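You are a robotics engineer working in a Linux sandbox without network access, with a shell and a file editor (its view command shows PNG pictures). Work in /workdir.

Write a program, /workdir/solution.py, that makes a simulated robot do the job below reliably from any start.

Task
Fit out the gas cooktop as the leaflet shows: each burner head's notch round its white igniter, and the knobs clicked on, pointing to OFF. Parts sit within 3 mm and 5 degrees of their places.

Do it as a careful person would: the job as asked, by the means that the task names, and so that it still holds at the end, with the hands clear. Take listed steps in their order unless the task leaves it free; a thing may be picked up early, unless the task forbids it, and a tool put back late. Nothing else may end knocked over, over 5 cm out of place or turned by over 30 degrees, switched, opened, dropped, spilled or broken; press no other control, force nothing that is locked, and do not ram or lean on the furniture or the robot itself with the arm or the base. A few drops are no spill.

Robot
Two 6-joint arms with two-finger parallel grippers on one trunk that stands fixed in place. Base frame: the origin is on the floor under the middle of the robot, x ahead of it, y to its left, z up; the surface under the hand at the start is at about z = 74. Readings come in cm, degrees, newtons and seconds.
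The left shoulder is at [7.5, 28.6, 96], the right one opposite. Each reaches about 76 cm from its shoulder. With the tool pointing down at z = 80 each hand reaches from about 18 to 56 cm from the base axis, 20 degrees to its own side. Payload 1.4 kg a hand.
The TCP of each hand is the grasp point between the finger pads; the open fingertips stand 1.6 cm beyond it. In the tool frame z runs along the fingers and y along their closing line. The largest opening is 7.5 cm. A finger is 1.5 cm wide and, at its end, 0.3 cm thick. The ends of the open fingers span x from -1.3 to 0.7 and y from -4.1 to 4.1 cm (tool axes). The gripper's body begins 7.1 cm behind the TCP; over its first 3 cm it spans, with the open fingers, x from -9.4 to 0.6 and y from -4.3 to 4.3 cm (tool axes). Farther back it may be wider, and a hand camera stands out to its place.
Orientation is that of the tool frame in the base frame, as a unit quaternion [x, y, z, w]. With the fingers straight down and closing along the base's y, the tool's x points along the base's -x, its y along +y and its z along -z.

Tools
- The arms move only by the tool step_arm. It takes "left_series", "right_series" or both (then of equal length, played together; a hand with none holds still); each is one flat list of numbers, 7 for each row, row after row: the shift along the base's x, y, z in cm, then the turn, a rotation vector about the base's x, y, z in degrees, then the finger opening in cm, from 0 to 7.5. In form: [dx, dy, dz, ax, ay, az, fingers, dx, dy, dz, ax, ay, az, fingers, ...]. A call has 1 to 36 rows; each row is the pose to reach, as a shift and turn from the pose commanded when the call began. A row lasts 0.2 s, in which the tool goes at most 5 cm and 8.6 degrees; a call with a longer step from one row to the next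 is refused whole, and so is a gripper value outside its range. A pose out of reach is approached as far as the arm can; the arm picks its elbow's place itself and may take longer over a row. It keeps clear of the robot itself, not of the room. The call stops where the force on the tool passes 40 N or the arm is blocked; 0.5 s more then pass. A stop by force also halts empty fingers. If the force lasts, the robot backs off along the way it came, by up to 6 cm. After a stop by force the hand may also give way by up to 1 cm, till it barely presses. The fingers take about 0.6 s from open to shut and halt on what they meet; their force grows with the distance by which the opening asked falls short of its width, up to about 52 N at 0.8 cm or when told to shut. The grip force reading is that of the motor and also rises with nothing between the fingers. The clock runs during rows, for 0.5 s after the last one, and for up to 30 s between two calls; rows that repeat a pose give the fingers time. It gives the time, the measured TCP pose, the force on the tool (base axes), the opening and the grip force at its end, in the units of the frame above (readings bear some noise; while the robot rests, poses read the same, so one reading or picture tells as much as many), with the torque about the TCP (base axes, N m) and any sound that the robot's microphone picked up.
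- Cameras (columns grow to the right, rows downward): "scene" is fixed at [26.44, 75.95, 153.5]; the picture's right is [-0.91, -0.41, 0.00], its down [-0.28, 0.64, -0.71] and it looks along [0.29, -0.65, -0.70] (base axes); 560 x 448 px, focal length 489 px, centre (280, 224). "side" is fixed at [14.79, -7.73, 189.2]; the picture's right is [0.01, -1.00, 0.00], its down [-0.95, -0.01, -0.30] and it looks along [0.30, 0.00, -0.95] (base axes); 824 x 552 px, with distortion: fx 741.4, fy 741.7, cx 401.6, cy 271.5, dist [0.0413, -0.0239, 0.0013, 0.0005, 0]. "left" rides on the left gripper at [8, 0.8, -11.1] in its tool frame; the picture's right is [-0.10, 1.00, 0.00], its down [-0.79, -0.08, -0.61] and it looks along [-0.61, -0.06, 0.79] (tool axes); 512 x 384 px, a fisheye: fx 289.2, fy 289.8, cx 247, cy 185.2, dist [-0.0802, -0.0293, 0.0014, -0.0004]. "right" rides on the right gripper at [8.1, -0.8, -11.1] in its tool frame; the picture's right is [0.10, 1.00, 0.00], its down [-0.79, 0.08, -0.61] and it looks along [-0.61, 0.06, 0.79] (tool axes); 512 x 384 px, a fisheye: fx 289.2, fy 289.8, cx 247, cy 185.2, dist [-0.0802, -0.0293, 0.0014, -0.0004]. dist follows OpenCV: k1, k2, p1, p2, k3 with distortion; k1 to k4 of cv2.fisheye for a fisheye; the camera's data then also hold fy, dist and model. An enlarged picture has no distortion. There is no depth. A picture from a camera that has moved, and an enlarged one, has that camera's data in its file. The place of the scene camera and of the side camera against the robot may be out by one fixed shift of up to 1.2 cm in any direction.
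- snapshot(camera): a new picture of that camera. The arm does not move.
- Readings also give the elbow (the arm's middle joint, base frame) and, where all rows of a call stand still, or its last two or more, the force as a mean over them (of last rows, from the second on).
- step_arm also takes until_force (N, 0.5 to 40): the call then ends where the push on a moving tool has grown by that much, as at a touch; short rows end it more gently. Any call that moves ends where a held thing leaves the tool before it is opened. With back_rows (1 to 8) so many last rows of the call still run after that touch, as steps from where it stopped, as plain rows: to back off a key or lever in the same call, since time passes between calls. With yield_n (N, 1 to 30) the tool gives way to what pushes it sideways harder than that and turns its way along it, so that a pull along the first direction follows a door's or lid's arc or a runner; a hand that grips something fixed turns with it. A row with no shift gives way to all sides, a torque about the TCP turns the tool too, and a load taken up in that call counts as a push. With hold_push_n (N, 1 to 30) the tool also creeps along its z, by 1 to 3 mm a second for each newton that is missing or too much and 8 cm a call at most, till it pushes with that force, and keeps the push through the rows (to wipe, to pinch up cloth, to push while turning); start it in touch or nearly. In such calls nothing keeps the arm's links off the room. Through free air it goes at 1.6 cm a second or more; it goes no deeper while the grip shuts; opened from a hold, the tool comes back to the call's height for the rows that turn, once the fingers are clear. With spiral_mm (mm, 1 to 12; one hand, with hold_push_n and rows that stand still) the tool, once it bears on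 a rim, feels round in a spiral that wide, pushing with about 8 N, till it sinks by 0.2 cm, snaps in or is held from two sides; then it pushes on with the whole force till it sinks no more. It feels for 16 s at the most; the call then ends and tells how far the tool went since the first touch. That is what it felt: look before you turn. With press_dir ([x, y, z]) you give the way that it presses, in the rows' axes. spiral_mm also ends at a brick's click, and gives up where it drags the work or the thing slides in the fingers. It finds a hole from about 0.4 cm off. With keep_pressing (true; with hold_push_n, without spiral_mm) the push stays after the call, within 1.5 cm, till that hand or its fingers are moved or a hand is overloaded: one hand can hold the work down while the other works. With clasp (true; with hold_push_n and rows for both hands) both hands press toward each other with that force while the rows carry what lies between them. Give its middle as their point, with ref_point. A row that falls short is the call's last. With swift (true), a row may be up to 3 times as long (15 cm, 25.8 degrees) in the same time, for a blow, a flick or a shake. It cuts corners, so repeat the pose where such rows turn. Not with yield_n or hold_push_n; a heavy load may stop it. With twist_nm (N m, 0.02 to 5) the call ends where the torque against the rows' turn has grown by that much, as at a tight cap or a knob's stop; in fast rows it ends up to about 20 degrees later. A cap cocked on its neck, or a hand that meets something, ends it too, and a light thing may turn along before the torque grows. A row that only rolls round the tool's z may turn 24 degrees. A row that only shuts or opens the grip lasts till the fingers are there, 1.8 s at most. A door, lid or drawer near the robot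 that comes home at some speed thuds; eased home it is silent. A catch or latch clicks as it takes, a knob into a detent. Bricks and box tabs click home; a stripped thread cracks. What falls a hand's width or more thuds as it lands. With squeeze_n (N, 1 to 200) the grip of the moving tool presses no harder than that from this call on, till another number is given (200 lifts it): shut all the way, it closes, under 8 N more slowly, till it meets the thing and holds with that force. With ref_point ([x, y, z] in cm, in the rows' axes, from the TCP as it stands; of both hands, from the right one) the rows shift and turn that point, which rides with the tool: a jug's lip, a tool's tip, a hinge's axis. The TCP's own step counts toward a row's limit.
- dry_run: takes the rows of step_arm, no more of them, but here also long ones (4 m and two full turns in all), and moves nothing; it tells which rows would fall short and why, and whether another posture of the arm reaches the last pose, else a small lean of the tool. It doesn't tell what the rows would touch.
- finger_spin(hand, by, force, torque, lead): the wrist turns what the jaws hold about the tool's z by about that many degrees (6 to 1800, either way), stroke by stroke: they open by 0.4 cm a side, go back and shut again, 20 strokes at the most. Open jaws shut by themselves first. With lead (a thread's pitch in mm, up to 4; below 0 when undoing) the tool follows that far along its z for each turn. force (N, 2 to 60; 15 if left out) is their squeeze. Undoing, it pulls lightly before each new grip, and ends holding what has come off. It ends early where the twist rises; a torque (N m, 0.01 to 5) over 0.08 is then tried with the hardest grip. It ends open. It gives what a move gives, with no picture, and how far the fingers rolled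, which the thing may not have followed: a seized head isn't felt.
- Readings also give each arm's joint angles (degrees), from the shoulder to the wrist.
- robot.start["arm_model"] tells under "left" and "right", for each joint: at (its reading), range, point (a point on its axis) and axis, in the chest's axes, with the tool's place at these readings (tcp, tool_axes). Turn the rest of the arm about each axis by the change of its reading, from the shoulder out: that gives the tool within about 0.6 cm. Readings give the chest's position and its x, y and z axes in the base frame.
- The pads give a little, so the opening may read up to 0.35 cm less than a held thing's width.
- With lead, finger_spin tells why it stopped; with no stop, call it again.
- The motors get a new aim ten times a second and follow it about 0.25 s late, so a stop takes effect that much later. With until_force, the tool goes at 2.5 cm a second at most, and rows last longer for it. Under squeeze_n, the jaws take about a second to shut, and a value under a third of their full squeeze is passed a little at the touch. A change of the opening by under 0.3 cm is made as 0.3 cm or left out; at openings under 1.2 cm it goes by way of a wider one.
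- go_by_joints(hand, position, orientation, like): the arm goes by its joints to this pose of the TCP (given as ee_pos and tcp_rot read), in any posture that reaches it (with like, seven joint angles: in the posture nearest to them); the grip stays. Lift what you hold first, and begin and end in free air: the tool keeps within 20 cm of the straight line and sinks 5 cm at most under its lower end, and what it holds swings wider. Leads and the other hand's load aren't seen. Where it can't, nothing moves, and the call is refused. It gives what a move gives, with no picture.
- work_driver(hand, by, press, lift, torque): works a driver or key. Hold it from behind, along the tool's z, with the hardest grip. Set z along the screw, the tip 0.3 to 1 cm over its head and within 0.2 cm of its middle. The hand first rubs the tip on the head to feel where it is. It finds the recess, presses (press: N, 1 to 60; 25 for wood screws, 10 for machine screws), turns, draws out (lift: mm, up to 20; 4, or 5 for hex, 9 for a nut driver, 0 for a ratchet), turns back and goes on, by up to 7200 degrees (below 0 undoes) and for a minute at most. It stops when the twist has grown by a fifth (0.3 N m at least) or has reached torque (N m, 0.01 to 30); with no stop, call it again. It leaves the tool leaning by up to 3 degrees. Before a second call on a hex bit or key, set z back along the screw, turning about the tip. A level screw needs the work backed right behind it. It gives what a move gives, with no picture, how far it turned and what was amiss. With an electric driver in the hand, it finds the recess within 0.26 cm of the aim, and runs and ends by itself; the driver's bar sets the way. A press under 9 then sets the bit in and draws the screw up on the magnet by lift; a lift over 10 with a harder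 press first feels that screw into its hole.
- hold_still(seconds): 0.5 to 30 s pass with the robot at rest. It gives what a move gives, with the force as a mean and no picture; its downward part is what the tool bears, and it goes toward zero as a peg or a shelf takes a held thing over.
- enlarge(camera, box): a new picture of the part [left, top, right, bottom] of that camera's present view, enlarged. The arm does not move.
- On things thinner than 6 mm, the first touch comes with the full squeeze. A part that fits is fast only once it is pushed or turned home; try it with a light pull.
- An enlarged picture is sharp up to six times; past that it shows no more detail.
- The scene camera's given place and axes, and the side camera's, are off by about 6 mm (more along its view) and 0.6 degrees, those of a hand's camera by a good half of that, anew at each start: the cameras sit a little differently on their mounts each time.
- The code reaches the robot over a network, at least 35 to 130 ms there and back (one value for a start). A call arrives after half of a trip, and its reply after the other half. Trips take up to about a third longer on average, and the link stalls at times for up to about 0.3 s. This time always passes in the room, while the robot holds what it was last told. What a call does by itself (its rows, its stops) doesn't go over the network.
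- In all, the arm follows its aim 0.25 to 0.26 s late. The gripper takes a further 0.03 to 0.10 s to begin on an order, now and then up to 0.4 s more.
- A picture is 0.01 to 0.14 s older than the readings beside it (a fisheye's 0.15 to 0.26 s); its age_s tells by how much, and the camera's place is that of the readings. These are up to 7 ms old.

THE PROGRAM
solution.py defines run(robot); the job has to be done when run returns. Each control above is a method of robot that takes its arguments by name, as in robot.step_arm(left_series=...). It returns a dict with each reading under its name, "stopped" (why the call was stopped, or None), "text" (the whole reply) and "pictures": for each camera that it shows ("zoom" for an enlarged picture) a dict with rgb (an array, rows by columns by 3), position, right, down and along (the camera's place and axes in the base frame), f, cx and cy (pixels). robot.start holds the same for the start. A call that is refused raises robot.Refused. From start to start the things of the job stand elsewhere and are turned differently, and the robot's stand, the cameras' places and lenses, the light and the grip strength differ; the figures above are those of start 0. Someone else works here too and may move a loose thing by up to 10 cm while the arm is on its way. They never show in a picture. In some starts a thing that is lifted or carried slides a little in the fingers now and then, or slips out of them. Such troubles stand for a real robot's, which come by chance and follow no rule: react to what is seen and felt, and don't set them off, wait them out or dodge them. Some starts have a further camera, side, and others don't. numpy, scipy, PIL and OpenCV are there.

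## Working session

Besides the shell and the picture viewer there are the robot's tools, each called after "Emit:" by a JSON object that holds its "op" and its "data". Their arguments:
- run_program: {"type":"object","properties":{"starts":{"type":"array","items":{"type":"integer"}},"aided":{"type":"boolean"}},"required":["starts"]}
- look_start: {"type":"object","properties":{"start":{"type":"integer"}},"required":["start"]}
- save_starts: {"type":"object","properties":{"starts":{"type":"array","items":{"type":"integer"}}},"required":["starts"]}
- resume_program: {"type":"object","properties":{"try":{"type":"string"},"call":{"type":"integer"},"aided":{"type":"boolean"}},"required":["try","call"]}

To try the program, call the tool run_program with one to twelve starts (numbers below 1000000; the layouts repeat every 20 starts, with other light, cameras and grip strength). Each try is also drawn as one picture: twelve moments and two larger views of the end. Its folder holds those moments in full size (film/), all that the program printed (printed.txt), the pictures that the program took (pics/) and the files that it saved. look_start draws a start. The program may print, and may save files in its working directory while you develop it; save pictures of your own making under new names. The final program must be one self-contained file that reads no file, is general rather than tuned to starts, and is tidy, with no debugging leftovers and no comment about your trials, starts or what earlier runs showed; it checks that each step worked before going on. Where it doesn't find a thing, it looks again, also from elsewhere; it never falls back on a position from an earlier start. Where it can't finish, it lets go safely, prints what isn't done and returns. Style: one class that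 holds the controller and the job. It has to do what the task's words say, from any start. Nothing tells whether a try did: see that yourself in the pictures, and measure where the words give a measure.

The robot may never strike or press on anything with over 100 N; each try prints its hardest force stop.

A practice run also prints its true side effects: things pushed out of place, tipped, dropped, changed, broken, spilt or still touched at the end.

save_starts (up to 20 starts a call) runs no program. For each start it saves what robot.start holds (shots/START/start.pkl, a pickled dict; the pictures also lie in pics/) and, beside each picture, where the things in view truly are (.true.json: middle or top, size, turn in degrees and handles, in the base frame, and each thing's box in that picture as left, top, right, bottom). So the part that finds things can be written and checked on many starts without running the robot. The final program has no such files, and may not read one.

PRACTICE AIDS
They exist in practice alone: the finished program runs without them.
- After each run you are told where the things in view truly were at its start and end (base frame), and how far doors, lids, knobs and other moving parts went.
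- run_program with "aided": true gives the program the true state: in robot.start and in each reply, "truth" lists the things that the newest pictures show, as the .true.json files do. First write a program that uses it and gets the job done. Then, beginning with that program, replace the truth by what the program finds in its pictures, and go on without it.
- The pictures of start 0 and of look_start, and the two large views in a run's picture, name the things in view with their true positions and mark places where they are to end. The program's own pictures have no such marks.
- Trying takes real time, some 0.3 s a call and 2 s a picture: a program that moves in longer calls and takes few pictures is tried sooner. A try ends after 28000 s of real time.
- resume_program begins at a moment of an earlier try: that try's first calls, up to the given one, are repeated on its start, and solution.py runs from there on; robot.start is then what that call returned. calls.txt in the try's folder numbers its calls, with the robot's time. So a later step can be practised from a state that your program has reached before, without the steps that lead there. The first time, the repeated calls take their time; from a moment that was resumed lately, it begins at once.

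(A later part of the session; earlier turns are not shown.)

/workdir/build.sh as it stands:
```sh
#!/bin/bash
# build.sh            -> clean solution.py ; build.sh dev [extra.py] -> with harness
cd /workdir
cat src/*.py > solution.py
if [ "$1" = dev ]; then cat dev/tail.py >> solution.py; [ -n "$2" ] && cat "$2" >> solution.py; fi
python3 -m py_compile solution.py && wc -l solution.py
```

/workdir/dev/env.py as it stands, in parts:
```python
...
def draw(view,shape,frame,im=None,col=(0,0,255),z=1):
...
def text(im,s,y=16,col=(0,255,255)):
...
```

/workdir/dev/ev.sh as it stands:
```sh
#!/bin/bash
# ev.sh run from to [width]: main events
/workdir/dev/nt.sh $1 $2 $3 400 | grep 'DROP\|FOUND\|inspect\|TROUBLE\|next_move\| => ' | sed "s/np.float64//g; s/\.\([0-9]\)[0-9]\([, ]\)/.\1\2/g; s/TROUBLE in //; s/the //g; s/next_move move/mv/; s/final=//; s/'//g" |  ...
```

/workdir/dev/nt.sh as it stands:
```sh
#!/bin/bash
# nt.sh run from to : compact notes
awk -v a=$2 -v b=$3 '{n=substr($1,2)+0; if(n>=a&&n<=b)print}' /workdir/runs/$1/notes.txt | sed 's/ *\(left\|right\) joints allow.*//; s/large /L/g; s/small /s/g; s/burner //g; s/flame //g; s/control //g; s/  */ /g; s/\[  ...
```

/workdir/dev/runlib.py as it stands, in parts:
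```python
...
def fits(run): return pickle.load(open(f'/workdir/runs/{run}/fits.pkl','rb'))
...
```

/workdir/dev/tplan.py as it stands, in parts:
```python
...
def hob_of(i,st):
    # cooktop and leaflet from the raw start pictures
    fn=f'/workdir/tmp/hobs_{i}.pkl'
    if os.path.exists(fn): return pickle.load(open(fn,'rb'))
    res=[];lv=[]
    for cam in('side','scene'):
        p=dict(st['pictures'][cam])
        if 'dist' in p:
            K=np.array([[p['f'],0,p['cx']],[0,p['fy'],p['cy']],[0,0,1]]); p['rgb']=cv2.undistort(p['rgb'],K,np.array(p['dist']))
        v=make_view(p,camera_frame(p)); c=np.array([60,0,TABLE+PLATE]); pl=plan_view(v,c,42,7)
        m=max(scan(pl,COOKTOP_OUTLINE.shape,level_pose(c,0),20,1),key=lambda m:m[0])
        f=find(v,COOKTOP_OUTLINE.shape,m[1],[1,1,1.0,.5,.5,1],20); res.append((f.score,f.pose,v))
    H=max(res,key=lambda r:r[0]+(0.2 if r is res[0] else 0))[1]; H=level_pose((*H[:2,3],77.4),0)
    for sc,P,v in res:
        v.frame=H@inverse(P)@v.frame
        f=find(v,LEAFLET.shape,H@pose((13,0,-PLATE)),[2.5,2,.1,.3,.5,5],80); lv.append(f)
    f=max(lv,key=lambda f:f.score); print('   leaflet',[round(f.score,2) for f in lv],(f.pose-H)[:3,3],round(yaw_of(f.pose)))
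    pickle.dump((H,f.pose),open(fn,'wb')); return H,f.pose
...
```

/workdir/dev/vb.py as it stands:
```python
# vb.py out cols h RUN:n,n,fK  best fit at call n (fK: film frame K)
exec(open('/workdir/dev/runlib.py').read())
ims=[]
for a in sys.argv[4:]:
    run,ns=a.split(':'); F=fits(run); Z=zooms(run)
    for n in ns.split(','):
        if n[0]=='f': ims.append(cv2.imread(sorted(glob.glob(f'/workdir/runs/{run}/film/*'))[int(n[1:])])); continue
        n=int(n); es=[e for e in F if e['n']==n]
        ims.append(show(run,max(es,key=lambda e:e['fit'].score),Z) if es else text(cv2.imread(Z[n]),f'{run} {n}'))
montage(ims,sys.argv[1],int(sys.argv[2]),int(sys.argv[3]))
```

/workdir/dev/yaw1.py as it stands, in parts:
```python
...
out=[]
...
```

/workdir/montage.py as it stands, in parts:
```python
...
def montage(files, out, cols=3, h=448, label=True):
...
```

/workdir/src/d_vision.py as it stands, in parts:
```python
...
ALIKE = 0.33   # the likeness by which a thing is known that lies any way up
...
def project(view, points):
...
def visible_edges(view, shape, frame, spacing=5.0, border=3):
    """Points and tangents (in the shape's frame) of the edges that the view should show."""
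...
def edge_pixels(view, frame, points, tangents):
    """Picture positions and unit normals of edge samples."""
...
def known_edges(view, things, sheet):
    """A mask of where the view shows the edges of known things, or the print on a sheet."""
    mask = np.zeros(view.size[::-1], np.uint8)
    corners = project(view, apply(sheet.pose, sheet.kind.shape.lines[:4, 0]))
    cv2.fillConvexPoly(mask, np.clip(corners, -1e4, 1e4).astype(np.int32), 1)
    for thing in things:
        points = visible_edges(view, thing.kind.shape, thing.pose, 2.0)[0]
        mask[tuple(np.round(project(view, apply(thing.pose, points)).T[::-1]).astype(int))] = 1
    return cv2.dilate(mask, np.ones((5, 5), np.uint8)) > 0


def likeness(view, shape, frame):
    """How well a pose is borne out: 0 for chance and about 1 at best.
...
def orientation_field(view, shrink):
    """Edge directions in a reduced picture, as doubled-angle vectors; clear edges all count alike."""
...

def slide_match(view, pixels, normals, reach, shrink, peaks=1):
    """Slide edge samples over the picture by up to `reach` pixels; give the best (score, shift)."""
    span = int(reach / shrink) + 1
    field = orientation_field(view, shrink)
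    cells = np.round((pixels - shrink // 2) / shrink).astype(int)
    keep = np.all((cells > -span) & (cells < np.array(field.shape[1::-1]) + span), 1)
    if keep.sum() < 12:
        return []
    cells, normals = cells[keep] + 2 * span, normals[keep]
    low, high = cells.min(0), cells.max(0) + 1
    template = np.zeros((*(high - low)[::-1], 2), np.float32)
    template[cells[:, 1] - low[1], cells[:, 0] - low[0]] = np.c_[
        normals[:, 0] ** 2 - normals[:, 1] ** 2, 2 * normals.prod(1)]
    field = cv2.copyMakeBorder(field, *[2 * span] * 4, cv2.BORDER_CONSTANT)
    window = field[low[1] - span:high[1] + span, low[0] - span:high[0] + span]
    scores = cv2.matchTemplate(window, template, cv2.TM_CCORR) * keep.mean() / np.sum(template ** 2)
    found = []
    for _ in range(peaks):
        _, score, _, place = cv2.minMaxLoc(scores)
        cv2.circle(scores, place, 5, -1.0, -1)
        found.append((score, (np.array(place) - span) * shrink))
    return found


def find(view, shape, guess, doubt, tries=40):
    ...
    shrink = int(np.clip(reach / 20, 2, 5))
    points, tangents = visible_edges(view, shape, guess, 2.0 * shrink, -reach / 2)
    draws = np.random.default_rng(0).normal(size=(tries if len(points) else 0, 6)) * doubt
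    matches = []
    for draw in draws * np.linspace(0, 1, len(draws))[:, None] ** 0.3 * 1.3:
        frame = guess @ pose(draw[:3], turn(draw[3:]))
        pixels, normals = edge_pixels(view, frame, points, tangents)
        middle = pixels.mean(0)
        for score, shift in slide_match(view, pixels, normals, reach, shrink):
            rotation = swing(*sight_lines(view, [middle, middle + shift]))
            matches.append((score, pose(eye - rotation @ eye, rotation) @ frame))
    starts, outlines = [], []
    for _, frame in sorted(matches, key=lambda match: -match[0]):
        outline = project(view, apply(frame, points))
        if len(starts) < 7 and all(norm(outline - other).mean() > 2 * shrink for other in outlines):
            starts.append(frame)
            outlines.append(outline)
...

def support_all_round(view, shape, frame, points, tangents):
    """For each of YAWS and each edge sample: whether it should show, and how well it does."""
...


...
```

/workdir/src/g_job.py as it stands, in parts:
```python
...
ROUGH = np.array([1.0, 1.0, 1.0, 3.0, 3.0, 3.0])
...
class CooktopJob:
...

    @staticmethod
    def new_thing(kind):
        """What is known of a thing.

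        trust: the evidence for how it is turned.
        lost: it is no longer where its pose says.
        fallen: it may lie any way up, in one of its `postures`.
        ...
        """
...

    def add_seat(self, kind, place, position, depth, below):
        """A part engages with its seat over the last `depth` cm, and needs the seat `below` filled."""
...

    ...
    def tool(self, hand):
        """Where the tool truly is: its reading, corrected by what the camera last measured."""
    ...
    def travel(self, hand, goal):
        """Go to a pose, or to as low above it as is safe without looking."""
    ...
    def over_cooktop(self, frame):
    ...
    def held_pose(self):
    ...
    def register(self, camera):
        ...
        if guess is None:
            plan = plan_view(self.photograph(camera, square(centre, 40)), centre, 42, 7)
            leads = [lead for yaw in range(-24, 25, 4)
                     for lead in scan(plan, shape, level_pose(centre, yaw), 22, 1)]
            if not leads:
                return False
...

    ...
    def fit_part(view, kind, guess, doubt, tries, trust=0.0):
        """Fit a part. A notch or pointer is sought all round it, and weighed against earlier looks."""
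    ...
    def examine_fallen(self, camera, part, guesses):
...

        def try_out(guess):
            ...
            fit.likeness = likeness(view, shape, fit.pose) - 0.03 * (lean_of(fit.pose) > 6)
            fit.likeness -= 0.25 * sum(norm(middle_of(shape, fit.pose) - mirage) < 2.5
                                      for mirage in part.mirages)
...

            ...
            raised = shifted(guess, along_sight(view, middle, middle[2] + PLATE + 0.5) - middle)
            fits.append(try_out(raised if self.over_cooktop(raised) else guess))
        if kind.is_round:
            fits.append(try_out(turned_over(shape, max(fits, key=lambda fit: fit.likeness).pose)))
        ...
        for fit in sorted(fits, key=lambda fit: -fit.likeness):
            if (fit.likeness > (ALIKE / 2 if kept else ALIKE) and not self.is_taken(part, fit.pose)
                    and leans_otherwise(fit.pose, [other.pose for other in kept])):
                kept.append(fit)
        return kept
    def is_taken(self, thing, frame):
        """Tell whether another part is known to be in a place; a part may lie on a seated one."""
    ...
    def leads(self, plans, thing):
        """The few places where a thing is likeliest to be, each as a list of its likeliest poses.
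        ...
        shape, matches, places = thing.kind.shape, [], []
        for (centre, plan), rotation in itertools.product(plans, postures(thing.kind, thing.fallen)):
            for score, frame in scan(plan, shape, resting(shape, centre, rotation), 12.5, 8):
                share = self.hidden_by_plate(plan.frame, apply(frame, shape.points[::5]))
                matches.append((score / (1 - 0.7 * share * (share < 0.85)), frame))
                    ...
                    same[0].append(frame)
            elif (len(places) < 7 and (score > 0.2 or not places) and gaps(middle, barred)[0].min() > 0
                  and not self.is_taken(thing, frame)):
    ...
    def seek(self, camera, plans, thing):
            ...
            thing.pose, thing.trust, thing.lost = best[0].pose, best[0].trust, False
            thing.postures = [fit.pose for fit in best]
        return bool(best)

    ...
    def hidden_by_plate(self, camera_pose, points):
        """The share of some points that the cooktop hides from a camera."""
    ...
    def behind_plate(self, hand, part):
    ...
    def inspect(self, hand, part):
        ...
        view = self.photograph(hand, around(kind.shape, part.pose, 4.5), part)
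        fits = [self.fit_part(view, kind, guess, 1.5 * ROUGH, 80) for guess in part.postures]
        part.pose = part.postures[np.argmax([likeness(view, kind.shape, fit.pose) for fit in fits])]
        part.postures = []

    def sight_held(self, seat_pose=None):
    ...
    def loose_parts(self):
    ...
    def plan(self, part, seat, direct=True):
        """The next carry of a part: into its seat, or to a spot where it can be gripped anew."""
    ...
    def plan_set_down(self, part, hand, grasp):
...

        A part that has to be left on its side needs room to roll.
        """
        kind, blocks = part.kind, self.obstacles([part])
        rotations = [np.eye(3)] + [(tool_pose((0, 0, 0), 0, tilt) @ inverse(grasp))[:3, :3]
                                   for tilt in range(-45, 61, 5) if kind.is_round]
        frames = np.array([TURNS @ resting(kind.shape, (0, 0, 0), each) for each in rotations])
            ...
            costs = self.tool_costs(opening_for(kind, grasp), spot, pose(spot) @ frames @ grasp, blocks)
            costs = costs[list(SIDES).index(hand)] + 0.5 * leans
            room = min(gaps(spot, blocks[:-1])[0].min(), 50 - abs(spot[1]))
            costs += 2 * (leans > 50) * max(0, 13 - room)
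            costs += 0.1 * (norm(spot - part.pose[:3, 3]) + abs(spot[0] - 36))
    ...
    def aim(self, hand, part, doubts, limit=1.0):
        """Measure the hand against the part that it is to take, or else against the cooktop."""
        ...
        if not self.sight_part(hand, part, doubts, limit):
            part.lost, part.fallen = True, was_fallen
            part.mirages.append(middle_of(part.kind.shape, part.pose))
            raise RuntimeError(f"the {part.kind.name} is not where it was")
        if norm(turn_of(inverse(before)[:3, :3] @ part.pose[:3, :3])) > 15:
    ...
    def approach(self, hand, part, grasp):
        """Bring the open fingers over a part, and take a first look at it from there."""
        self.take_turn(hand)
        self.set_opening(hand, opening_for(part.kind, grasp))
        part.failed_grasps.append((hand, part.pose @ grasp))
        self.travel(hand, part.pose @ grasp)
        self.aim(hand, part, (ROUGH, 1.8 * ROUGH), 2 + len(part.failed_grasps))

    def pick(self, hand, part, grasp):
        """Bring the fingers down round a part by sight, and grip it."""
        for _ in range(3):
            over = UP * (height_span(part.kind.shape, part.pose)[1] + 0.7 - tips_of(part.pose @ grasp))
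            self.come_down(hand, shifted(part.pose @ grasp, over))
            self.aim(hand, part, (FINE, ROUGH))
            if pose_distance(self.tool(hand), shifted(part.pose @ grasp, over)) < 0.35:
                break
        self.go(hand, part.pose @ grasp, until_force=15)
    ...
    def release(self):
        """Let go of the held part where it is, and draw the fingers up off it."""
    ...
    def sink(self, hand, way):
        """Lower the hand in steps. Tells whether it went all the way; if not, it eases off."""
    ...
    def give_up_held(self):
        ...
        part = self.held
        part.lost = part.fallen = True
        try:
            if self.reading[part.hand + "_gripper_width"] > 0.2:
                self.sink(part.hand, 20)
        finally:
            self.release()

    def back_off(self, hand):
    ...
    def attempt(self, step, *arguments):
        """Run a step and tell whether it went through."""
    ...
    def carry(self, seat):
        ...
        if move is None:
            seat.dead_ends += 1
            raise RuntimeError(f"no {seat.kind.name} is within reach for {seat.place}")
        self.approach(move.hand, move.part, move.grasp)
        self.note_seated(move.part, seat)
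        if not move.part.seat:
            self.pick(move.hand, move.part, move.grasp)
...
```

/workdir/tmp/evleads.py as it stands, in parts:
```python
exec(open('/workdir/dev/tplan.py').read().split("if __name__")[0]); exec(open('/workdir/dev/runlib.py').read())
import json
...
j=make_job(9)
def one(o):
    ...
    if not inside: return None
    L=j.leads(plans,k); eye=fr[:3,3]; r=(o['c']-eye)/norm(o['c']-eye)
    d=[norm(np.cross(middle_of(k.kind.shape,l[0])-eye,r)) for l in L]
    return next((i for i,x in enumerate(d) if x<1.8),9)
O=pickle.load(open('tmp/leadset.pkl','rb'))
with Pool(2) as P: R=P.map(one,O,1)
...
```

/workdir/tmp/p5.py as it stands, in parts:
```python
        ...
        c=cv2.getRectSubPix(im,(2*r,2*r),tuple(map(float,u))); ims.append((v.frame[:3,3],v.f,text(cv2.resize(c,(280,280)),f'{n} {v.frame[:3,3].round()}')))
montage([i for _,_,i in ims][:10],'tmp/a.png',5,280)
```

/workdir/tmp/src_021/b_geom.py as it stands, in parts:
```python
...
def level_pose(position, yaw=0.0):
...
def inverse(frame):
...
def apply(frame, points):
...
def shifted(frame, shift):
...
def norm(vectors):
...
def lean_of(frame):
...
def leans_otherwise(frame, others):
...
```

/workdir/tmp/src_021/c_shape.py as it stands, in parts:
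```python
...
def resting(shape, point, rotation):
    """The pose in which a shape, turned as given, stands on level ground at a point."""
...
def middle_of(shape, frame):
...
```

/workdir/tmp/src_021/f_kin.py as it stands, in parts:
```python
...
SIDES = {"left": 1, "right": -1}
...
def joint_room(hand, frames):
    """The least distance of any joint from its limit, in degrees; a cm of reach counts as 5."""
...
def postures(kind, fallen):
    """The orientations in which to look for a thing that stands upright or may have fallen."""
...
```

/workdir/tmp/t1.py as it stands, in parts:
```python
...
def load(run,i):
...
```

```bash
cd /workdir && cat > tmp/var.py <<'EOF'
MODE=os.environ['MODE']
def slide_match(view, pixels, normals, reach, shrink, peaks=1, weights=1.0):
    span = int(reach / shrink) + 1
    field = orientation_field(view, shrink)
    cells = np.round((pixels - shrink // 2) / shrink).astype(int)
    keep = np.all((cells > -span) & (cells < np.array(field.shape[1::-1]) + span), 1)
    if keep.sum() < 12:
        return []
    cells, normals, weights = cells[keep] + 2 * span, normals[keep], weights[keep]
    low, high = cells.min(0), cells.max(0) + 1
    template = np.zeros((*(high - low)[::-1], 2), np.float32)
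    np.add.at(template,(cells[:, 1] - low[1], cells[:, 0] - low[0]), weights[:,None]*np.c_[
        normals[:, 0] ** 2 - normals[:, 1] ** 2, 2 * normals.prod(1)])
    field = cv2.copyMakeBorder(field, *[2 * span] * 4, cv2.BORDER_CONSTANT)
    window = field[low[1] - span:high[1] + span, low[0] - span:high[0] + span]
    scores = cv2.matchTemplate(window, template, cv2.TM_CCORR) * keep.mean() / weights.sum()
    found = []
    for _ in range(peaks):
        _, score, _, place = cv2.minMaxLoc(scores)
        cv2.circle(scores, place, 5, -1.0, -1)
        found.append((score, (np.array(place) - span) * shrink))
    return found
def scan(plan, shape, frame, reach, peaks):
    points, tangents = visible_edges(plan, shape, frame, 3.0, -plan.size[0])
    scale = plan.f / (plan.frame[2, 3] - apply(frame, shape.middle)[2])
    pixels,normals=edge_pixels(plan, frame, points, tangents)
    sec=(np.arctan2(*normals.T)*6/np.pi%6).astype(int)%6
    w=np.ones(len(sec))
    if 'o' in MODE:
        H=ConvexHull(pixels); w=np.where((pixels@H.equations[:,:2].T+H.equations[:,2]).max(1)>-1.0,1,0.3)
    if 'b' in MODE:
        tot=np.bincount(sec,w,6); w=w/np.maximum(tot,tot.mean()*0.7)[sec]
    matches = slide_match(plan, pixels,normals, reach * scale, 2, peaks,w)
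    return [(score, shifted(frame, np.r_[shift * [1, -1] / scale, 0])) for score, shift in matches]
EOF
for m in b ob; do MODE=$m python3 tmp/evleads.py tmp/var.py; done
```

```text
('scene', 'side') 00000139914900000000000909000000000100000000000900000490000011020100000010000
('left', 'right') 961
[('021_409', 277, 'scene', 'knob', 0, 3), ('021_409', 345, 'scene', 'head', 180, 9), ('021_409', 537, 'scene', 'head', 0, 9), ('021_414', 612, 'scene', 'head', 90, 4), ('021_414', 792, 'scene', 'knob', 0, 9), ('021_511', 124, 'side', 'head', 90, 9), ('021_511', 287, 'side', ' cap', 180, 9), ('022_403', 520, 'scene', 'knob', 96, 9), ('022_403', 573, 'right', 'knob', 96, 9), ('022_414', 146, 'scene', 'head', 90, 4), ('022_414', 154, 'scene', 'head', 90, 9), ('022_414', 208, 'right', 'head', 90, 6)]
('scene', 'side') 00000119915900000000000999000000000100000000000900000590000011033200000000000
('left', 'right') 911
[('021_409', 345, 'scene', 'head', 180, 9), ('021_409', 537, 'scene', 'head', 0, 9), ('021_414', 612, 'scene', 'head', 90, 5), ('021_414', 792, 'scene', 'knob', 0, 9), ('021_511', 124, 'side', 'head', 90, 9), ('021_511', 235, 'side', ' cap', 0, 9), ('021_511', 287, 'side', ' cap', 180, 9), ('022_403', 520, 'scene', 'knob', 96, 9), ('022_403', 573, 'right', 'knob', 96, 9), ('022_414', 146, 'scene', 'head', 90, 5), ('022_414', 154, 'scene', 'head', 90, 9), ('022_417', 106, 'scene', 'head', 180, 3), ('022_417', 138, 'scene', 'head', 90, 3)]
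```

```bash
cd /workdir && cat > tmp/evl2.py <<'EOF'
src=open('tmp/evleads.py').read().split("O=pickle.load")[0].replace("    L=j.leads(plans,k);","    return plans,k,fr\n    L=j.leads(plans,k);")
exec(src)
O=pickle.load(open('tmp/leadset.pkl','rb')); ims=[]
for run,n in[('022_start414',154),('022_start414',208),('021_start511',287),('021_start511',312),('022_start403',573),('022_start403',520)]:
    o=next(o for o in O if o['run']==run and o['n']==n); plans,k,fr=one(o); sh=k.kind.shape
    M=[(s,f,pl) for (c,pl) in plans for R in postures(k.kind,True) for s,f in scan(pl,sh,resting(sh,c,R),12.5,8)]
    M.sort(key=lambda m:-m[0]); eye=fr[:3,3]; r=(o['c']-eye)/norm(o['c']-eye); places=[]; tr=None
    for s,f,pl in M:
        m=middle_of(sh,f)
        if norm(np.cross(m-eye,r))<1.5: tr=tr or (s,f,pl,len(places))
        elif all(norm(m-middle_of(sh,p[1]))>2.2 for p in places) and len(places)<40 and not j.is_taken(k,f): places.append((s,f,pl))
    print(run,n,tr and (round(tr[0],2),tr[3]),[(round(s,2),f[:2,3].round().tolist(),round(lean_of(f))) for s,f,_ in places[:5]])
    for s,f,pl,*_ in [tr or places[0]]+places[:1]+places[3:4]:
        u=project(pl,middle_of(sh,f)); ims.append(text(cv2.getRectSubPix(draw(pl,sh,f,z=2),(260,260),tuple(map(float,u*2))),f'{n} {s:.2f}'))
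montage(ims,'tmp/a.png',6,260)
EOF
python3 tmp/evl2.py
```

```text
022_start414 154 (0.46, 33) [(0.71, [30.0, 67.0], 90), (0.7, [29.0, 62.0], 90), (0.69, [28.0, 59.0], 90), (0.65, [24.0, 54.0], 90), (0.62, [72.0, 64.0], 90)]
022_start414 208 (0.59, 7) [(0.67, [78.0, 63.0], 62), (0.64, [34.0, 60.0], 62), (0.63, [33.0, 58.0], 90), (0.62, [30.0, 55.0], 90), (0.61, [34.0, 63.0], 62)]
021_start511 287 (0.81, 1) [(0.96, [52.0, -32.0], 165), (0.43, [42.0, -19.0], 62), (0.41, [41.0, -16.0], 62), (0.32, [52.0, -33.0], 90), (0.31, [53.0, -30.0], 90)]
021_start511 312 (0.42, 1) [(0.54, [37.0, -37.0], 90), (0.31, [34.0, -37.0], 90), (0.27, [44.0, -22.0], 90), (0.25, [49.0, -24.0], 62), (0.18, [38.0, -34.0], 35)]
022_start403 573 (0.5, 14) [(0.81, [83.0, -15.0], 90), (0.7, [83.0, -9.0], 90), (0.68, [80.0, -16.0], 90), (0.57, [86.0, -13.0], 120), (0.57, [72.0, -44.0], 62)]
022_start403 520 (0.45, 38) [(0.74, [31.0, -67.0], 90), (0.69, [34.0, -65.0], 90), (0.68, [63.0, 35.0], 120), (0.67, [63.0, -59.0], 145), (0.65, [35.0, -61.0], 90)]
```

View /workdir/tmp/a.png

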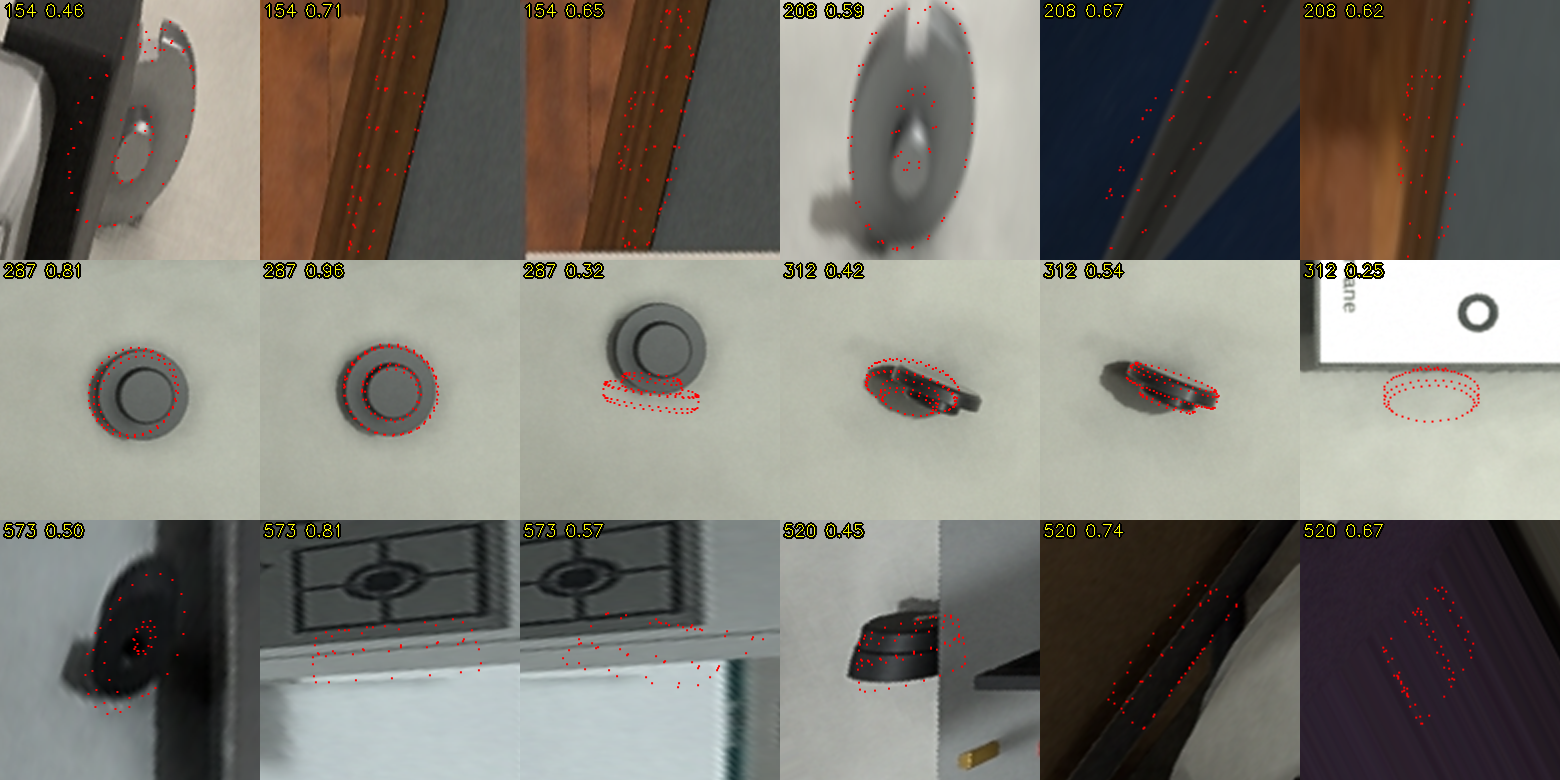

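```bash
cd /workdir && sed -i 's/if x<1.8),9)/if x<2.6),9)/' tmp/evleads.py && cat > tmp/var2.py <<'EOF'
SG,K=map(float,os.environ['MODE'].split(','))
_of=orientation_field
def orientation_field(view,shrink):
    if 'hp' not in view.cache:
        f=_of(view,shrink); view.cache['hp']=f-K*cv2.GaussianBlur(f,(0,0),SG)
    return view.cache['hp']
EOF
for m in 10,0 10,1.3 6,1; do MODE=$m python3 tmp/evleads.py tmp/var2.py | head -2; done
```

```text
('scene', 'side') 00000099991900000000000000000000000100000000003300000990000023000000000000000
('left', 'right') 990
('scene', 'side') 00000009919900000000000000000000000100000000001400000030000011000000000000000
('left', 'right') 400
('scene', 'side') 00000009919900000000000000000000000100000000001200000000000011000000000000000
('left', 'right') 300
```

```bash
cd /workdir && python3 - <<'EOF'
p='src/d_vision.py'; s=open(p).read()
s=s.replace('''def slide_match(view, pixels, normals, reach, shrink, peaks=1):
    """Slide edge samples over the picture by up to `reach` pixels; give the best (score, shift)."""
    span = int(reach / shrink) + 1
    field = orientation_field(view, shrink)
''','''def slide_match(field, pixels, normals, reach, shrink, peaks=1):
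    """Slide edge samples over a field by up to `reach` pixels; give the best (score, shift)."""
    span = int(reach / shrink) + 1
''')
s=s.replace("for score, shift in slide_match(view, pixels, normals, reach, shrink):","for score, shift in slide_match(orientation_field(view, shrink), pixels, normals, reach, shrink):")
a=s.index("def scan("); b=s.index("def support_all_round(")
s=s[:a]+'''def scan(plan, shape, frames, reach, peaks, streaks=True):
    """The likeliest (score, pose) of a shape within `reach` cm, sideways, of each of some poses.

    Streaks, such as wood grain, pass for a disc seen edge-on unless they are taken out.
    """
    field, matches = orientation_field(plan, 2), []
    if not streaks:
        field = field - cv2.GaussianBlur(field, (0, 0), 6)
    for frame in frames:
        edges = edge_pixels(plan, frame, *visible_edges(plan, shape, frame, 3.0, -plan.size[0]))
        scale = plan.f / (plan.frame[2, 3] - middle_of(shape, frame)[2])
        matches += [(score, shifted(frame, np.r_[shift * [1, -1] / scale, 0]))
                    for score, shift in slide_match(field, *edges, reach * scale, 2, peaks)]
    return matches


'''+s[b:]
s=s.replace('''    corners = project(view, apply(sheet.pose, sheet.kind.shape.lines[:4, 0]))
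''','''    corners = project(view, apply(sheet.pose, 1.07 * sheet.kind.shape.lines[:4, 0]))
''')
open(p,'w').write(s)

p='src/g_job.py'; s=open(p).read()
s=s.replace('''            leads = [lead for yaw in range(-24, 25, 4)
                     for lead in scan(plan, shape, level_pose(centre, yaw), 22, 1)]
''','''            leads = scan(plan, shape, [level_pose(centre, yaw) for yaw in range(-24, 25, 4)], 22, 1)
''')
s=s.replace('''        for (centre, plan), rotation in itertools.product(plans, postures(thing.kind, thing.fallen)):
            for score, frame in scan(plan, shape, resting(shape, centre, rotation), 12.5, 8):
''','''        for centre, plan in plans:
            frames = [resting(shape, centre, each) for each in postures(thing.kind, thing.fallen)]
            for score, frame in scan(plan, shape, frames, 12.5, 8, streaks=not thing.fallen):
''')
s=s.replace("(score > 0.2 or not places)","(score > 0.15 or not places)")
s=s.replace('''            fit.likeness -= 0.25 * sum(norm(''','''            fit.likeness -= 0.25 * any(norm(''')
s=s.replace('''            fits.append(try_out(raised if self.over_cooktop(raised) else guess))
''','''            if self.over_cooktop(raised):
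                fits.append(try_out(raised))
            if self.hidden_by_plate(view.frame, apply(guess, shape.points)) < 0.75 or not fits:
                fits.append(try_out(guess))
''')
s=s.replace('''            if (fit.likeness > (ALIKE / 2 if kept else ALIKE) and not self.is_taken(part, fit.pose)
                    and leans_otherwise(fit.pose, [other.pose for other in kept])):
''','''            least = kept[0].likeness - ALIKE if kept else ALIKE
            if (fit.likeness > least and not self.is_taken(part, fit.pose)
                    and leans_otherwise(fit.pose, [other.pose for other in kept])):
''')
s=s.replace("            thing.postures = [fit.pose for fit in best]\n","            thing.postures = best\n")
s=s.replace('''        fits = [self.fit_part(view, kind, guess, 1.5 * ROUGH, 80) for guess in part.postures]
        part.pose = part.postures[np.argmax([likeness(view, kind.shape, fit.pose) for fit in fits])]
        part.postures = []
''','''        for posture in part.postures:
            fit = self.fit_part(view, kind, posture.pose, 1.5 * ROUGH, 80)
            posture.likeness += likeness(view, kind.shape, fit.pose)
        best = max(part.postures, key=lambda posture: posture.likeness)
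        part.pose, part.trust, part.postures = best.pose, best.trust, []
''')
s=s.replace('''            part.lost, part.fallen = True, was_fallen
            part.mirages.append(middle_of(part.kind.shape, part.pose))
''','''            part.fallen = was_fallen
            self.lose_sight_of(part)
''')
s=s.replace('''    def add_seat(self''','''    @staticmethod
    def lose_sight_of(part):
        part.lost = True
        part.mirages.append(middle_of(part.kind.shape, part.pose))

    def add_seat(self''')
s=s.replace('''            seat.dead_ends += 1
''','''            seat.dead_ends += 1
            for part in self.loose_parts():
                if part.kind is seat.kind:
                    self.lose_sight_of(part)
''')
s=s.replace('''        """Bring the open fingers over a part, and take a first look at it from there."""
''','''        """Bring the open fingers over a part, and take a first look at it from there.

        A leaning hand that has to stay high draws back for that look, or the part is below its view.
        """
''')
s=s.replace('''        self.travel(hand, part.pose @ grasp)
        self.aim(hand, part, (ROUGH, 1.8 * ROUGH), 2 + len(part.failed_grasps))
''','''        self.travel(hand, part.pose @ grasp)
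        hover = self.tool(hand)
        below, back = apply(inverse(hover), middle_of(part.kind.shape, part.pose))[0], hover[:3, 0] * [1, 1, 0]
        stand = shifted(hover, (below - 3) * back / (back @ back))
        draws_back = below > 4.5 and joint_room(hand, stand) > 3 and not self.behind_plate(hand, part)
        if draws_back:
            self.travel(hand, stand)
        self.aim(hand, part, (ROUGH, 1.8 * ROUGH), 2 + len(part.failed_grasps))
        if draws_back:
            self.travel(hand, part.pose @ grasp)
''')
s=s.replace('''        part.lost = part.fallen = True
        try:
            if self.reading[part.hand + "_gripper_width"] > 0.2:
                self.sink(part.hand, 20)
        finally:
            self.release()
''','''        part.lost = part.fallen = True
        if self.reading[part.hand + "_gripper_width"] > 0.2:
            self.attempt(self.sink, part.hand, 20)
            self.release()
        else:
            part.pose, self.held = self.held_pose(), None
''')
open(p,'w').write(s)
p='dev/tplan.py'; s=open(p).read()
s=s.replace("level_pose(c,0),20,1)","[level_pose(c,0)],20,1)"); open(p,'w').write(s)
EOF
python3 tmp/evleads.py | head -2; dev/ev.sh 022_start402 0 9999 150 | grep -v 'FOUND.* l0.0) truth.*l0$' | head -44
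```

```text
('scene', 'side') 00000009919900000000000000000000000100000000001200000000000011000000000000000
('left', 'right') 300
[37] FOUND scene wooden strip (44.1,34.8,74.0 y0.2 l0.0) 
[49] mv 8.7 left T(33.6,23.2,76.4 h-80.5 t15.0) -> T(31.8,17.8,76.4 h50.0 t15.0) False
[63] !! travel left arm was stopped: stopped in row 4 (left hand): held thing left tool; commanded pose is now measured one 
[71] FOUND scene Lhead T(23.8,9.7,76.5 h165.1 t0.3) truth[1.3 -0.2 -0.06] y165 l180
[71] mv 50.1 right T(24.3,9.0,75.7 h130.0 t50.0) -> T(43.9,-30.5,77.5 h-100.0 t45.0) False
[75] inspect -> T(23.8,9.7,76.5 h165.1 t0.3) truth[1.3 -0.2 -0.06] y165 l180
[101] => [(Lhead, (43.7,-30.9,74.0 y-135.3 l0.0), False, truth[3.0 6.5 -0.05] y-66 l180)]
[107] FOUND scene Lhead T(45.6,-24.1,76.5 h-65.4 t0.4) truth[1.1 -0.2 -0.06] y-66 l180
[107] mv 46.2 right T(45.1,-24.8,75.7 h55.0 t50.0) -> T(47.8,-36.5,77.6 h-110.0 t45.0) False
[110] inspect -> T(45.6,-24.1,76.5 h-65.4 t0.4) truth[1.1 -0.2 -0.06] y-66 l180
[132] => [(Lhead, (47.8,-36.9,74.0 y9.8 l0.0), False, truth[3.9 6.4 -0.05] y132 l180)]
[136] FOUND scene Lhead T(50.7,-30.2,76.5 h132.4 t0.3) truth[1.0 -0.2 -0.06] y132 l180
[136] mv 45.6 right T(50.0,-29.7,75.7 h-40.0 t50.0) -> T(47.8,-36.5,77.5 h-110.0 t45.0) False
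[139] inspect -> T(50.7,-30.2,76.5 h132.4 t0.3) truth[1.0 -0.2 -0.06] y132 l180
[160] => [(Lhead, (47.5,-37.1,74.0 y77.2 l0.0), False, truth[4.0 6.0 -0.05] y64 l180)]
[164] FOUND scene Lhead T(50.4,-30.8,76.5 h64.1 t0.3) truth[1.1 -0.2 -0.06] y64 l180
[164] mv 45.6 right T(49.8,-31.3,75.7 h40.0 t50.0) -> T(47.8,-36.5,77.5 h-110.0 t45.0) False
[167] inspect -> T(50.4,-30.8,76.5 h64.1 t0.3) truth[1.1 -0.2 -0.06] y64 l180
[189] => [(Lhead, (47.9,-37.1,74.0 y-135.0 l0.0), False, truth[5.1 5.7 -0.05] y-110 l180)]
[193] FOUND scene Lhead T(51.9,-31.1,76.5 h-110.2 t0.4) truth[1.0 -0.2 -0.06] y-110 l180
[193] mv 45.6 right T(51.3,-31.7,75.7 h45.0 t50.0) -> T(47.8,-36.5,77.5 h-110.0 t45.0) False
[196] inspect -> T(51.9,-31.1,76.5 h-110.2 t0.4) truth[1.0 -0.2 -0.06] y-110 l180
[220] => [(Lhead, (47.6,-37.1,74.0 y45.5 l0.0), False, truth[5.1 6.4 -0.05] y77 l180)]
[224] FOUND scene Lhead T(51.7,-30.4,76.5 h77.9 t0.2) truth[1.0 -0.2 -0.06] y77 l180
[224] mv 45.6 right T(51.0,-30.9,75.7 h35.0 t50.0) -> T(47.8,-36.5,77.5 h-110.0 t45.0) False
[227] inspect -> T(51.7,-30.4,76.5 h77.9 t0.2) truth[1.0 -0.2 -0.06] y77 l180
[251] => [(Lhead, (47.7,-37.1,74.0 y-152.7 l0.0), False, truth[5.2 6.3 -0.05] y-88 l180)]
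[255] FOUND scene Lhead T(51.9,-30.4,76.5 h-87.9 t0.4) truth[1.0 -0.3 -0.06] y-88 l180
[255] mv 45.7 right T(51.6,-31.2,75.7 h65.0 t50.0) -> T(47.8,-36.5,77.6 h-110.0 t45.0) False
[258] inspect -> T(51.9,-30.4,76.5 h-87.9 t0.4) truth[1.0 -0.3 -0.06] y-88 l180
[283] => [(Lhead, (47.7,-37.0,74.0 y42.1 l0.0), False, truth[4.5 6.2 -0.05] y90 l180)]
[287] FOUND scene Lhead T(51.2,-30.5,76.5 h90.4 t0.3) truth[1.0 -0.2 -0.06] y90 l180
[287] mv 45.6 right T(50.6,-31.1,75.7 h45.0 t50.0) -> T(47.8,-36.5,77.5 h-110.0 t45.0) False
[290] inspect -> T(51.2,-30.5,76.5 h90.4 t0.3) truth[1.0 -0.2 -0.06] y90 l180
[313] => [(Lhead, (47.8,-37.1,74.0 y-155.4 l0.0), False, truth[5.0 6.0 -0.05] y-87 l180)]
[317] FOUND scene Lhead T(51.7,-30.8,76.5 h-86.4 t0.5) truth[1.1 -0.2 -0.07] y-87 l180
[317] mv 45.6 right T(51.4,-31.6,75.7 h65.0 t50.0) -> T(47.8,-36.5,77.6 h-110.0 t45.0) False
[320] inspect -> T(51.7,-30.8,76.5 h-86.4 t0.5) truth[1.1 -0.2 -0.07] y-87 l180
[345] => [(Lhead, (47.7,-36.8,74.0 y40.9 l0.0), False, truth[4.5 6.1 -0.05] y91 l180)]
[349] FOUND scene Lhead T(51.1,-30.4,76.5 h91.8 t0.4) truth[1.1 -0.3 -0.06] y91 l180
[349] mv 45.7 right T(50.6,-31.0,75.7 h45.0 t50.0) -> T(47.8,-36.5,77.5 h-110.0 t45.0) False
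[352] inspect -> T(51.1,-30.4,76.5 h91.8 t0.4) truth[1.1 -0.3 -0.06] y91 l180
[375] => [(Lhead, (47.8,-37.2,74.0 y-157.5 l0.0), False, truth[4.7 6.1 -0.05] y-78 l180)]
[379] FOUND scene Lhead T(51.5,-30.8,76.5 h-77.5 t0.4) truth[1.0 -0.2 -0.06] y-78 l180
```

```bash
cd /workdir && dev/nt.sh 022_start402 145 161 165 | grep -v ' yaw \|travel\|^\[[0-9]*\] -> \|find'; dev/ev.sh 022_start402 376 900 150 | grep -v 'FOUND.* l0.0) truth.*l0$' | grep -v inspect | tail -32 | head -24;  python3 dev/vb.py tmp/a.png 4 330 022_start402:139,146,157,160
```

```text
[145] ~r n2 d[0.27 -0.02 -0.01] r0.0 got[0.17 -0.14 0.06] F[-8.4 1.2 9.1] w7.25/0.0 
[146] ~r n2 d[0. 0. 0.] r0.0 got[0.29 0.01 0.07] F[-1.9 0.2 3.9] w5.42/58.9 
[147] held T(50.98,-30.30,76.55 h131.7 t2.1) in tool [-1.01 0.04 0.2 ] [0.77 0.02 0.64] truth[1.06 -0.19 -0. ] y132 l179
[147] set_down (47.57,-37.17,76.68 y77.4 l85.2)
[148] ~r n3 d[0. 0. 4.2] r0.0 got[-0.15 0.07 3.83] F[0.3 0.4 -1. ] w5.42/58.8 
[149] ~r n21 d[-2.06 -6.24 -0.23] r112.5 got[-1.88 -6.27 -0.2 ] F[0. -0.2 -0.2] w5.42/58.9 
[150] held (47.80,-37.23,79.39 y77.4 l86.3) in tool [-0.96 0.1 0.15] [0.77 0.02 0.64] truth[1.97 0.46 -0.07] y69 l85
[151] ~r n7 d[-0.24 0.05 -1.1 ] r1.1 got[-0.33 -0.1 -1.01] F[0.7 0.1 -0.3] w5.42/58.7 
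[151] sink right 5
[152] ~r n2 d[0. 0. -0.5] r0.0 got[-0.01 0. -0.55] F[0.6 0.3 -0.5] w5.42/58.8 
[153] ~r n2 d[0. 0. -0.5] r0.0 got[-0.04 0. -0.45] F[-1.1 -0.3 -0.6] w5.42/58.4 
[154] ~r n2 d[0. 0. -0.5] r0.0 got[0.06 -0.04 -0.57] F[-0.6 0.6 -0.7] w5.42/58.1 
[155] ~r n2 d[0. 0. -0.5] r0.0 got[0.06 0.1 -0.16] F[-2.6 -0.2 4.3] w5.42/58.8 
[156] ~r n2 d[0. 0. -0.5] r0.0 got[0.01 -0.01 -0.03] F[-5.1 -0.3 10.2] w5.42/59.1 
[157] ~r n2 d[0. 0. 0.64] r0.0 got[0.03 0.06 0.13] F[-2.1 -3. 3.4] w5.42/59.0 
[158] held (47.59,-37.19,76.76 y77.2 l84.3) in tool [-0.93 0.11 0.13] [0.77 0.02 0.64] truth[1.97 0.33 0.02] y69 l83
[158] err [-1.52 -0.55 0.33] [0.47 2.77 -1.05]
[158] release
[159] ~r n2 d[0. 0. 0.] r0.0 got[0.11 0.14 0.07] F[-1. -1. 0.3] w7.35/0.1 
[160] ~r n3 d[0. 0. 5.35] r0.0 got[-0.19 0.04 4.99] F[0.8 -0.2 -0.3] w7.35/0.2 
[160] => [('Lhead', '(47.59,-37.19,74.00 y77.2 l0.0)', False, 'truth[4.01 6.09 -0.05] y64 l180')]
[160] check_table
[161] unconfirmed [('Lhead', '(47.59,-37.19,74.00 y77.2 l0.0)', np.True_)]
[496] => [(sring, (56.4,-6.6,79.6 y-70.3 l0.1), True, truth[1.2 -0.3 -0.04] y0 l0)]
[501] mv 1.2 right T(29.2,-16.0,76.0 h100.0 t35.0) -> T(55.7,-6.8,82.4 h20.2 t35.0) True
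[513] !! insert right arm was stopped: stopped in row 5 (right hand): held thing left tool; commanded pose is now measured one 
[544] mv 2.4 left T(29.1,-17.1,75.9 h-84.0 t50.0) -> T(55.5,-6.0,82.2 h-39.8 t50.0) True
[560] !! travel left arm was stopped: stopped in row 4 (left hand): held thing left tool; commanded pose is now measured one 
[568] mv 1.6 right T(31.9,-14.9,76.0 h-44.0 t35.0) -> T(55.7,-6.8,82.4 h20.2 t35.0) True
[597] => [(scap, (56.4,-6.5,80.3 y39.3 l0.0), True, truth[1.1 -0.2 0.01] y20 l0)]
[602] mv 4.6 right T(73.3,-31.0,79.8 h-6.2 t60.0) -> T(52.7,-6.6,83.4 h0.2 t60.0) True
[629] => [(grate, (56.3,-6.6,77.6 y90.2 l0.1), True, truth[1.1 -0.2 0.02] y90 l0)]
[634] mv 1.0 left T(33.2,31.2,76.0 h-67.1 t15.0) -> T(43.8,8.0,79.7 h-69.8 t15.0) True
[639] !! approach knob is not where it was 
[644] mv 1.6 left T(27.5,31.9,76.0 h60.4 t5.0) -> T(43.8,7.6,79.7 h60.2 t5.0) True
[675] => [(knob, (43.8,7.7,77.8 y0.6 l1.0), True, truth[1.3 -0.2 -0.12] y0 l0)]
[676] mv 24.6 left T(67.0,19.2,77.2 h-4.5 t40.0) -> T(35.5,-5.7,77.2 h-30.0 t40.0) False
[710] => [(knob, (36.5,-6.6,74.0 y-89.9 l0.0), False, truth[0.6 -0.3 -0.02] y-90 l0)]
[711] mv 1.1 right T(36.2,-6.5,76.0 h-19.9 t25.0) -> T(43.8,-1.5,79.7 h70.2 t25.0) True
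[749] => [(knob, (43.9,-1.2,77.7 y-0.1 l0.5), True, truth[1.2 -0.2 -0.03] y0 l0)]
[757] mv 45.4 right T(50.3,-31.1,75.7 h65.0 t50.0) -> T(47.9,-30.5,77.5 h-100.0 t45.0) False
[784] => [(Lhead, (47.9,-31.0,74.0 y-141.9 l0.0), False, truth[3.9 5.9 -0.05] y-78 l180)]
[789] FOUND scene Lhead T(50.7,-24.8,76.5 h-77.3 t0.4) truth[1.1 -0.2 -0.06] y-78 l180
[789] mv 45.6 right T(50.3,-25.5,75.7 h55.0 t50.0) -> T(47.9,-30.5,77.5 h-100.0 t45.0) False
[814] => [(Lhead, (47.9,-31.0,74.0 y27.9 l0.0), False, truth[3.7 6.4 -0.05] y119 l180)]
[819] FOUND scene Lhead T(50.5,-24.3,76.5 h119.8 t0.5) truth[1.1 -0.2 -0.06] y119 l180
[819] mv 45.7 right T(50.0,-24.9,75.7 h50.0 t50.0) -> T(47.9,-30.5,77.5 h-100.0 t45.0) FalseTraceback (most recent call last):
  File "/workdir/dev/vb.py", line 9, in <module>
    ims.append(show(run,max(es,key=lambda e:e['fit'].score),Z) if es else text(cv2.imread(Z[n]),f'{run} {n}'))
                                                                                          ~^^^
KeyError: 146
```

View /workdir/tmp/a.png

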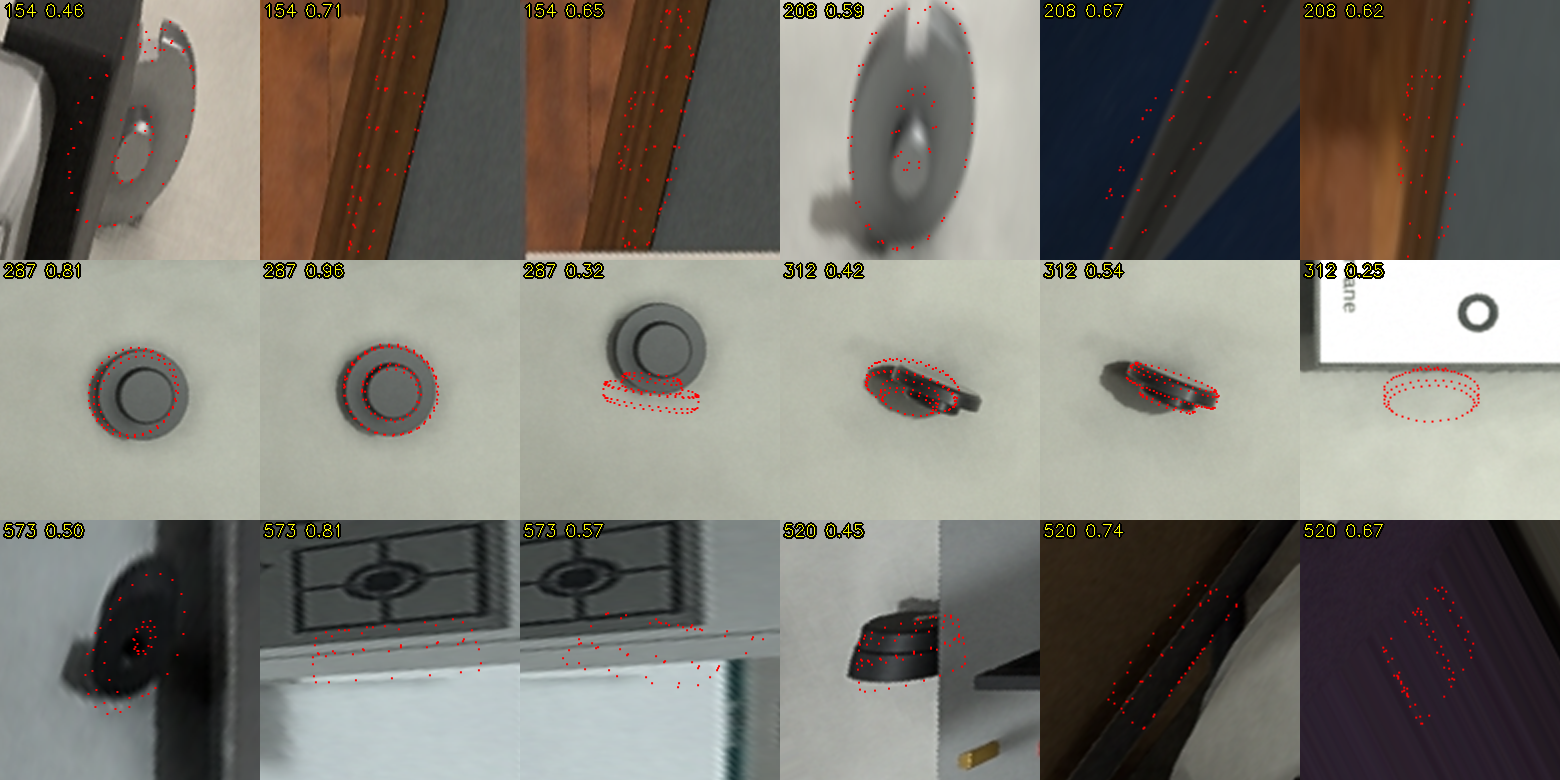

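```bash
cd /workdir && python3 - <<'EOF'
p='src/g_job.py'; s=open(p).read()
s=s.replace('''        A part that has to be left on its side needs room to roll.
''','''        A part that has to be left on its side needs room to roll. A head that is let go just short
        of that rocks over onto its top.
''')
s=s.replace("for tilt in range(-45, 61, 5) if kind.is_round]","for tilt in np.arange(-47.5, 60, 5) if kind.is_round]")
s=s.replace('''            costs = costs[list(SIDES).index(hand)] + 0.5 * leans
''','''            costs = costs[list(SIDES).index(hand)] + 0.5 * leans
            costs += 20 * (abs(leans - 83) < 7) * bool(kind.shape.notch)
''')
open(p,'w').write(s)
EOF
cat tmp/t2.py | head -30; timeout 560 python3 tmp/t2.py 5 14 | tail -16
```

```text
exec(open('/workdir/dev/tplan.py').read().split("if __name__")[0])
rnd=np.random.default_rng(int(sys.argv[1]))
for n in range(int(sys.argv[2])):
    i=rnd.integers(20); j=make_job(i); k=rnd.choice([0,1,4,5,8,9])
    for q,s in list(zip(j.parts,j.seats))[:k]: q.pose=j.seat_pose(s); q.seat=s
    p=j.parts[k]; P0=p.pose.copy(); blocks=j.obstacles([p])
    lean=rnd.choice([0,90,90,180]); 
    while True:
        c=P0[:3,3]+np.r_[rnd.uniform(-9,9,2),0]
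        F=resting(p.kind.shape,c,turn(UP*rnd.uniform(0,360))@turn([0,lean,0])@turn(UP*rnd.uniform(0,360)))
        if gaps(apply(F,p.kind.shape.points),blocks[1:-1])[0].min()>0.1 and c[0]>20 and abs(c[1])<52: break
    p.pose=F; out=[]; t=time.time()
    for _ in range(6):
        m=j.next_move(j.seats[k])
        if m is None or (m.part is not p and m.part.kind is p.kind):
            if m is not None and len(out)<6: m.part.pose=j.seat_pose(j.seats[9]);m.part.seat=j.seats[9]; continue
            out.append('NONE'); break
        q=m.part; out.append(f"{'' if q is p else 'other'}{m.hand[0]}{m.cost:.0f}{'f' if width_in(q.kind,m.grasp)!=q.kind.width else ''}>l{lean_of(m.goal):.0f}"+('' if m.final else f'({m.goal[0,3]:.0f},{m.goal[1,3]:.0f})'))
        q.pose=m.goal; q.set_downs+=1
        if 1<lean_of(m.goal)<50: q.pose=level_pose((*m.goal[:2,3],74),yaw_of(m.goal))
        if m.final: break
    print(i,p.kind.name[:1]+p.kind.name.split()[-1],c[:2].round(),f'l{lean} gap{gaps(apply(F,p.kind.shape.points),blocks[:-1])[0].min():.1f}',' '.join(out),f'{time.time()-t:.0f}s',flush=True)
13 cknob [42. 37.] l0 gap0.8 l4>l0 1s
16 scap [ 54. -51.] l90 gap10.2 r32>l53(32,-36) r2>l0 7s
10 cknob [29. 34.] l180 gap9.5 l49>l83(32,35) l14>l0 7s
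17 lcap [ 60. -40.] l90 gap8.6 r40>l58(40,-37) r10>l0 6s
2 lhead [40. 23.] l90 gap0.3 l27>l0(28,12) l1>l0 4s
13 cknob [37. 45.] l0 gap5.7 l1>l0 1s
12 lcap [ 57. -46.] l180 gap7.7 r47>l83(36,-35) r5>l0 5s
4 cknob [55. 42.] l90 gap4.4 l25>l0(36,18) l1>l0 17s
16 lcap [ 37. -22.] l0 gap1.5 l2>l0 1s
14 lcap [ 51. -33.] l180 gap3.4 r47>l83(32,-35) r4>l0 6s
8 lcap [ 54. -46.] l0 gap11.4 r2>l0 1s
0 scap [ 61. -34.] l90 gap4.0 r39>l58(36,-35) r3>l0 6s
13 lcap [ 66. -15.] l90 gap1.1 r103f>l89(35,-24) r15>l0 5s
1 cknob [66. 39.] l90 gap12.0 l43>l73(35,37) l22>l0(40,0) r1>l0 21s
```

```bash
cd /workdir && ./build.sh dev
```

```text
2216 solution.py
```

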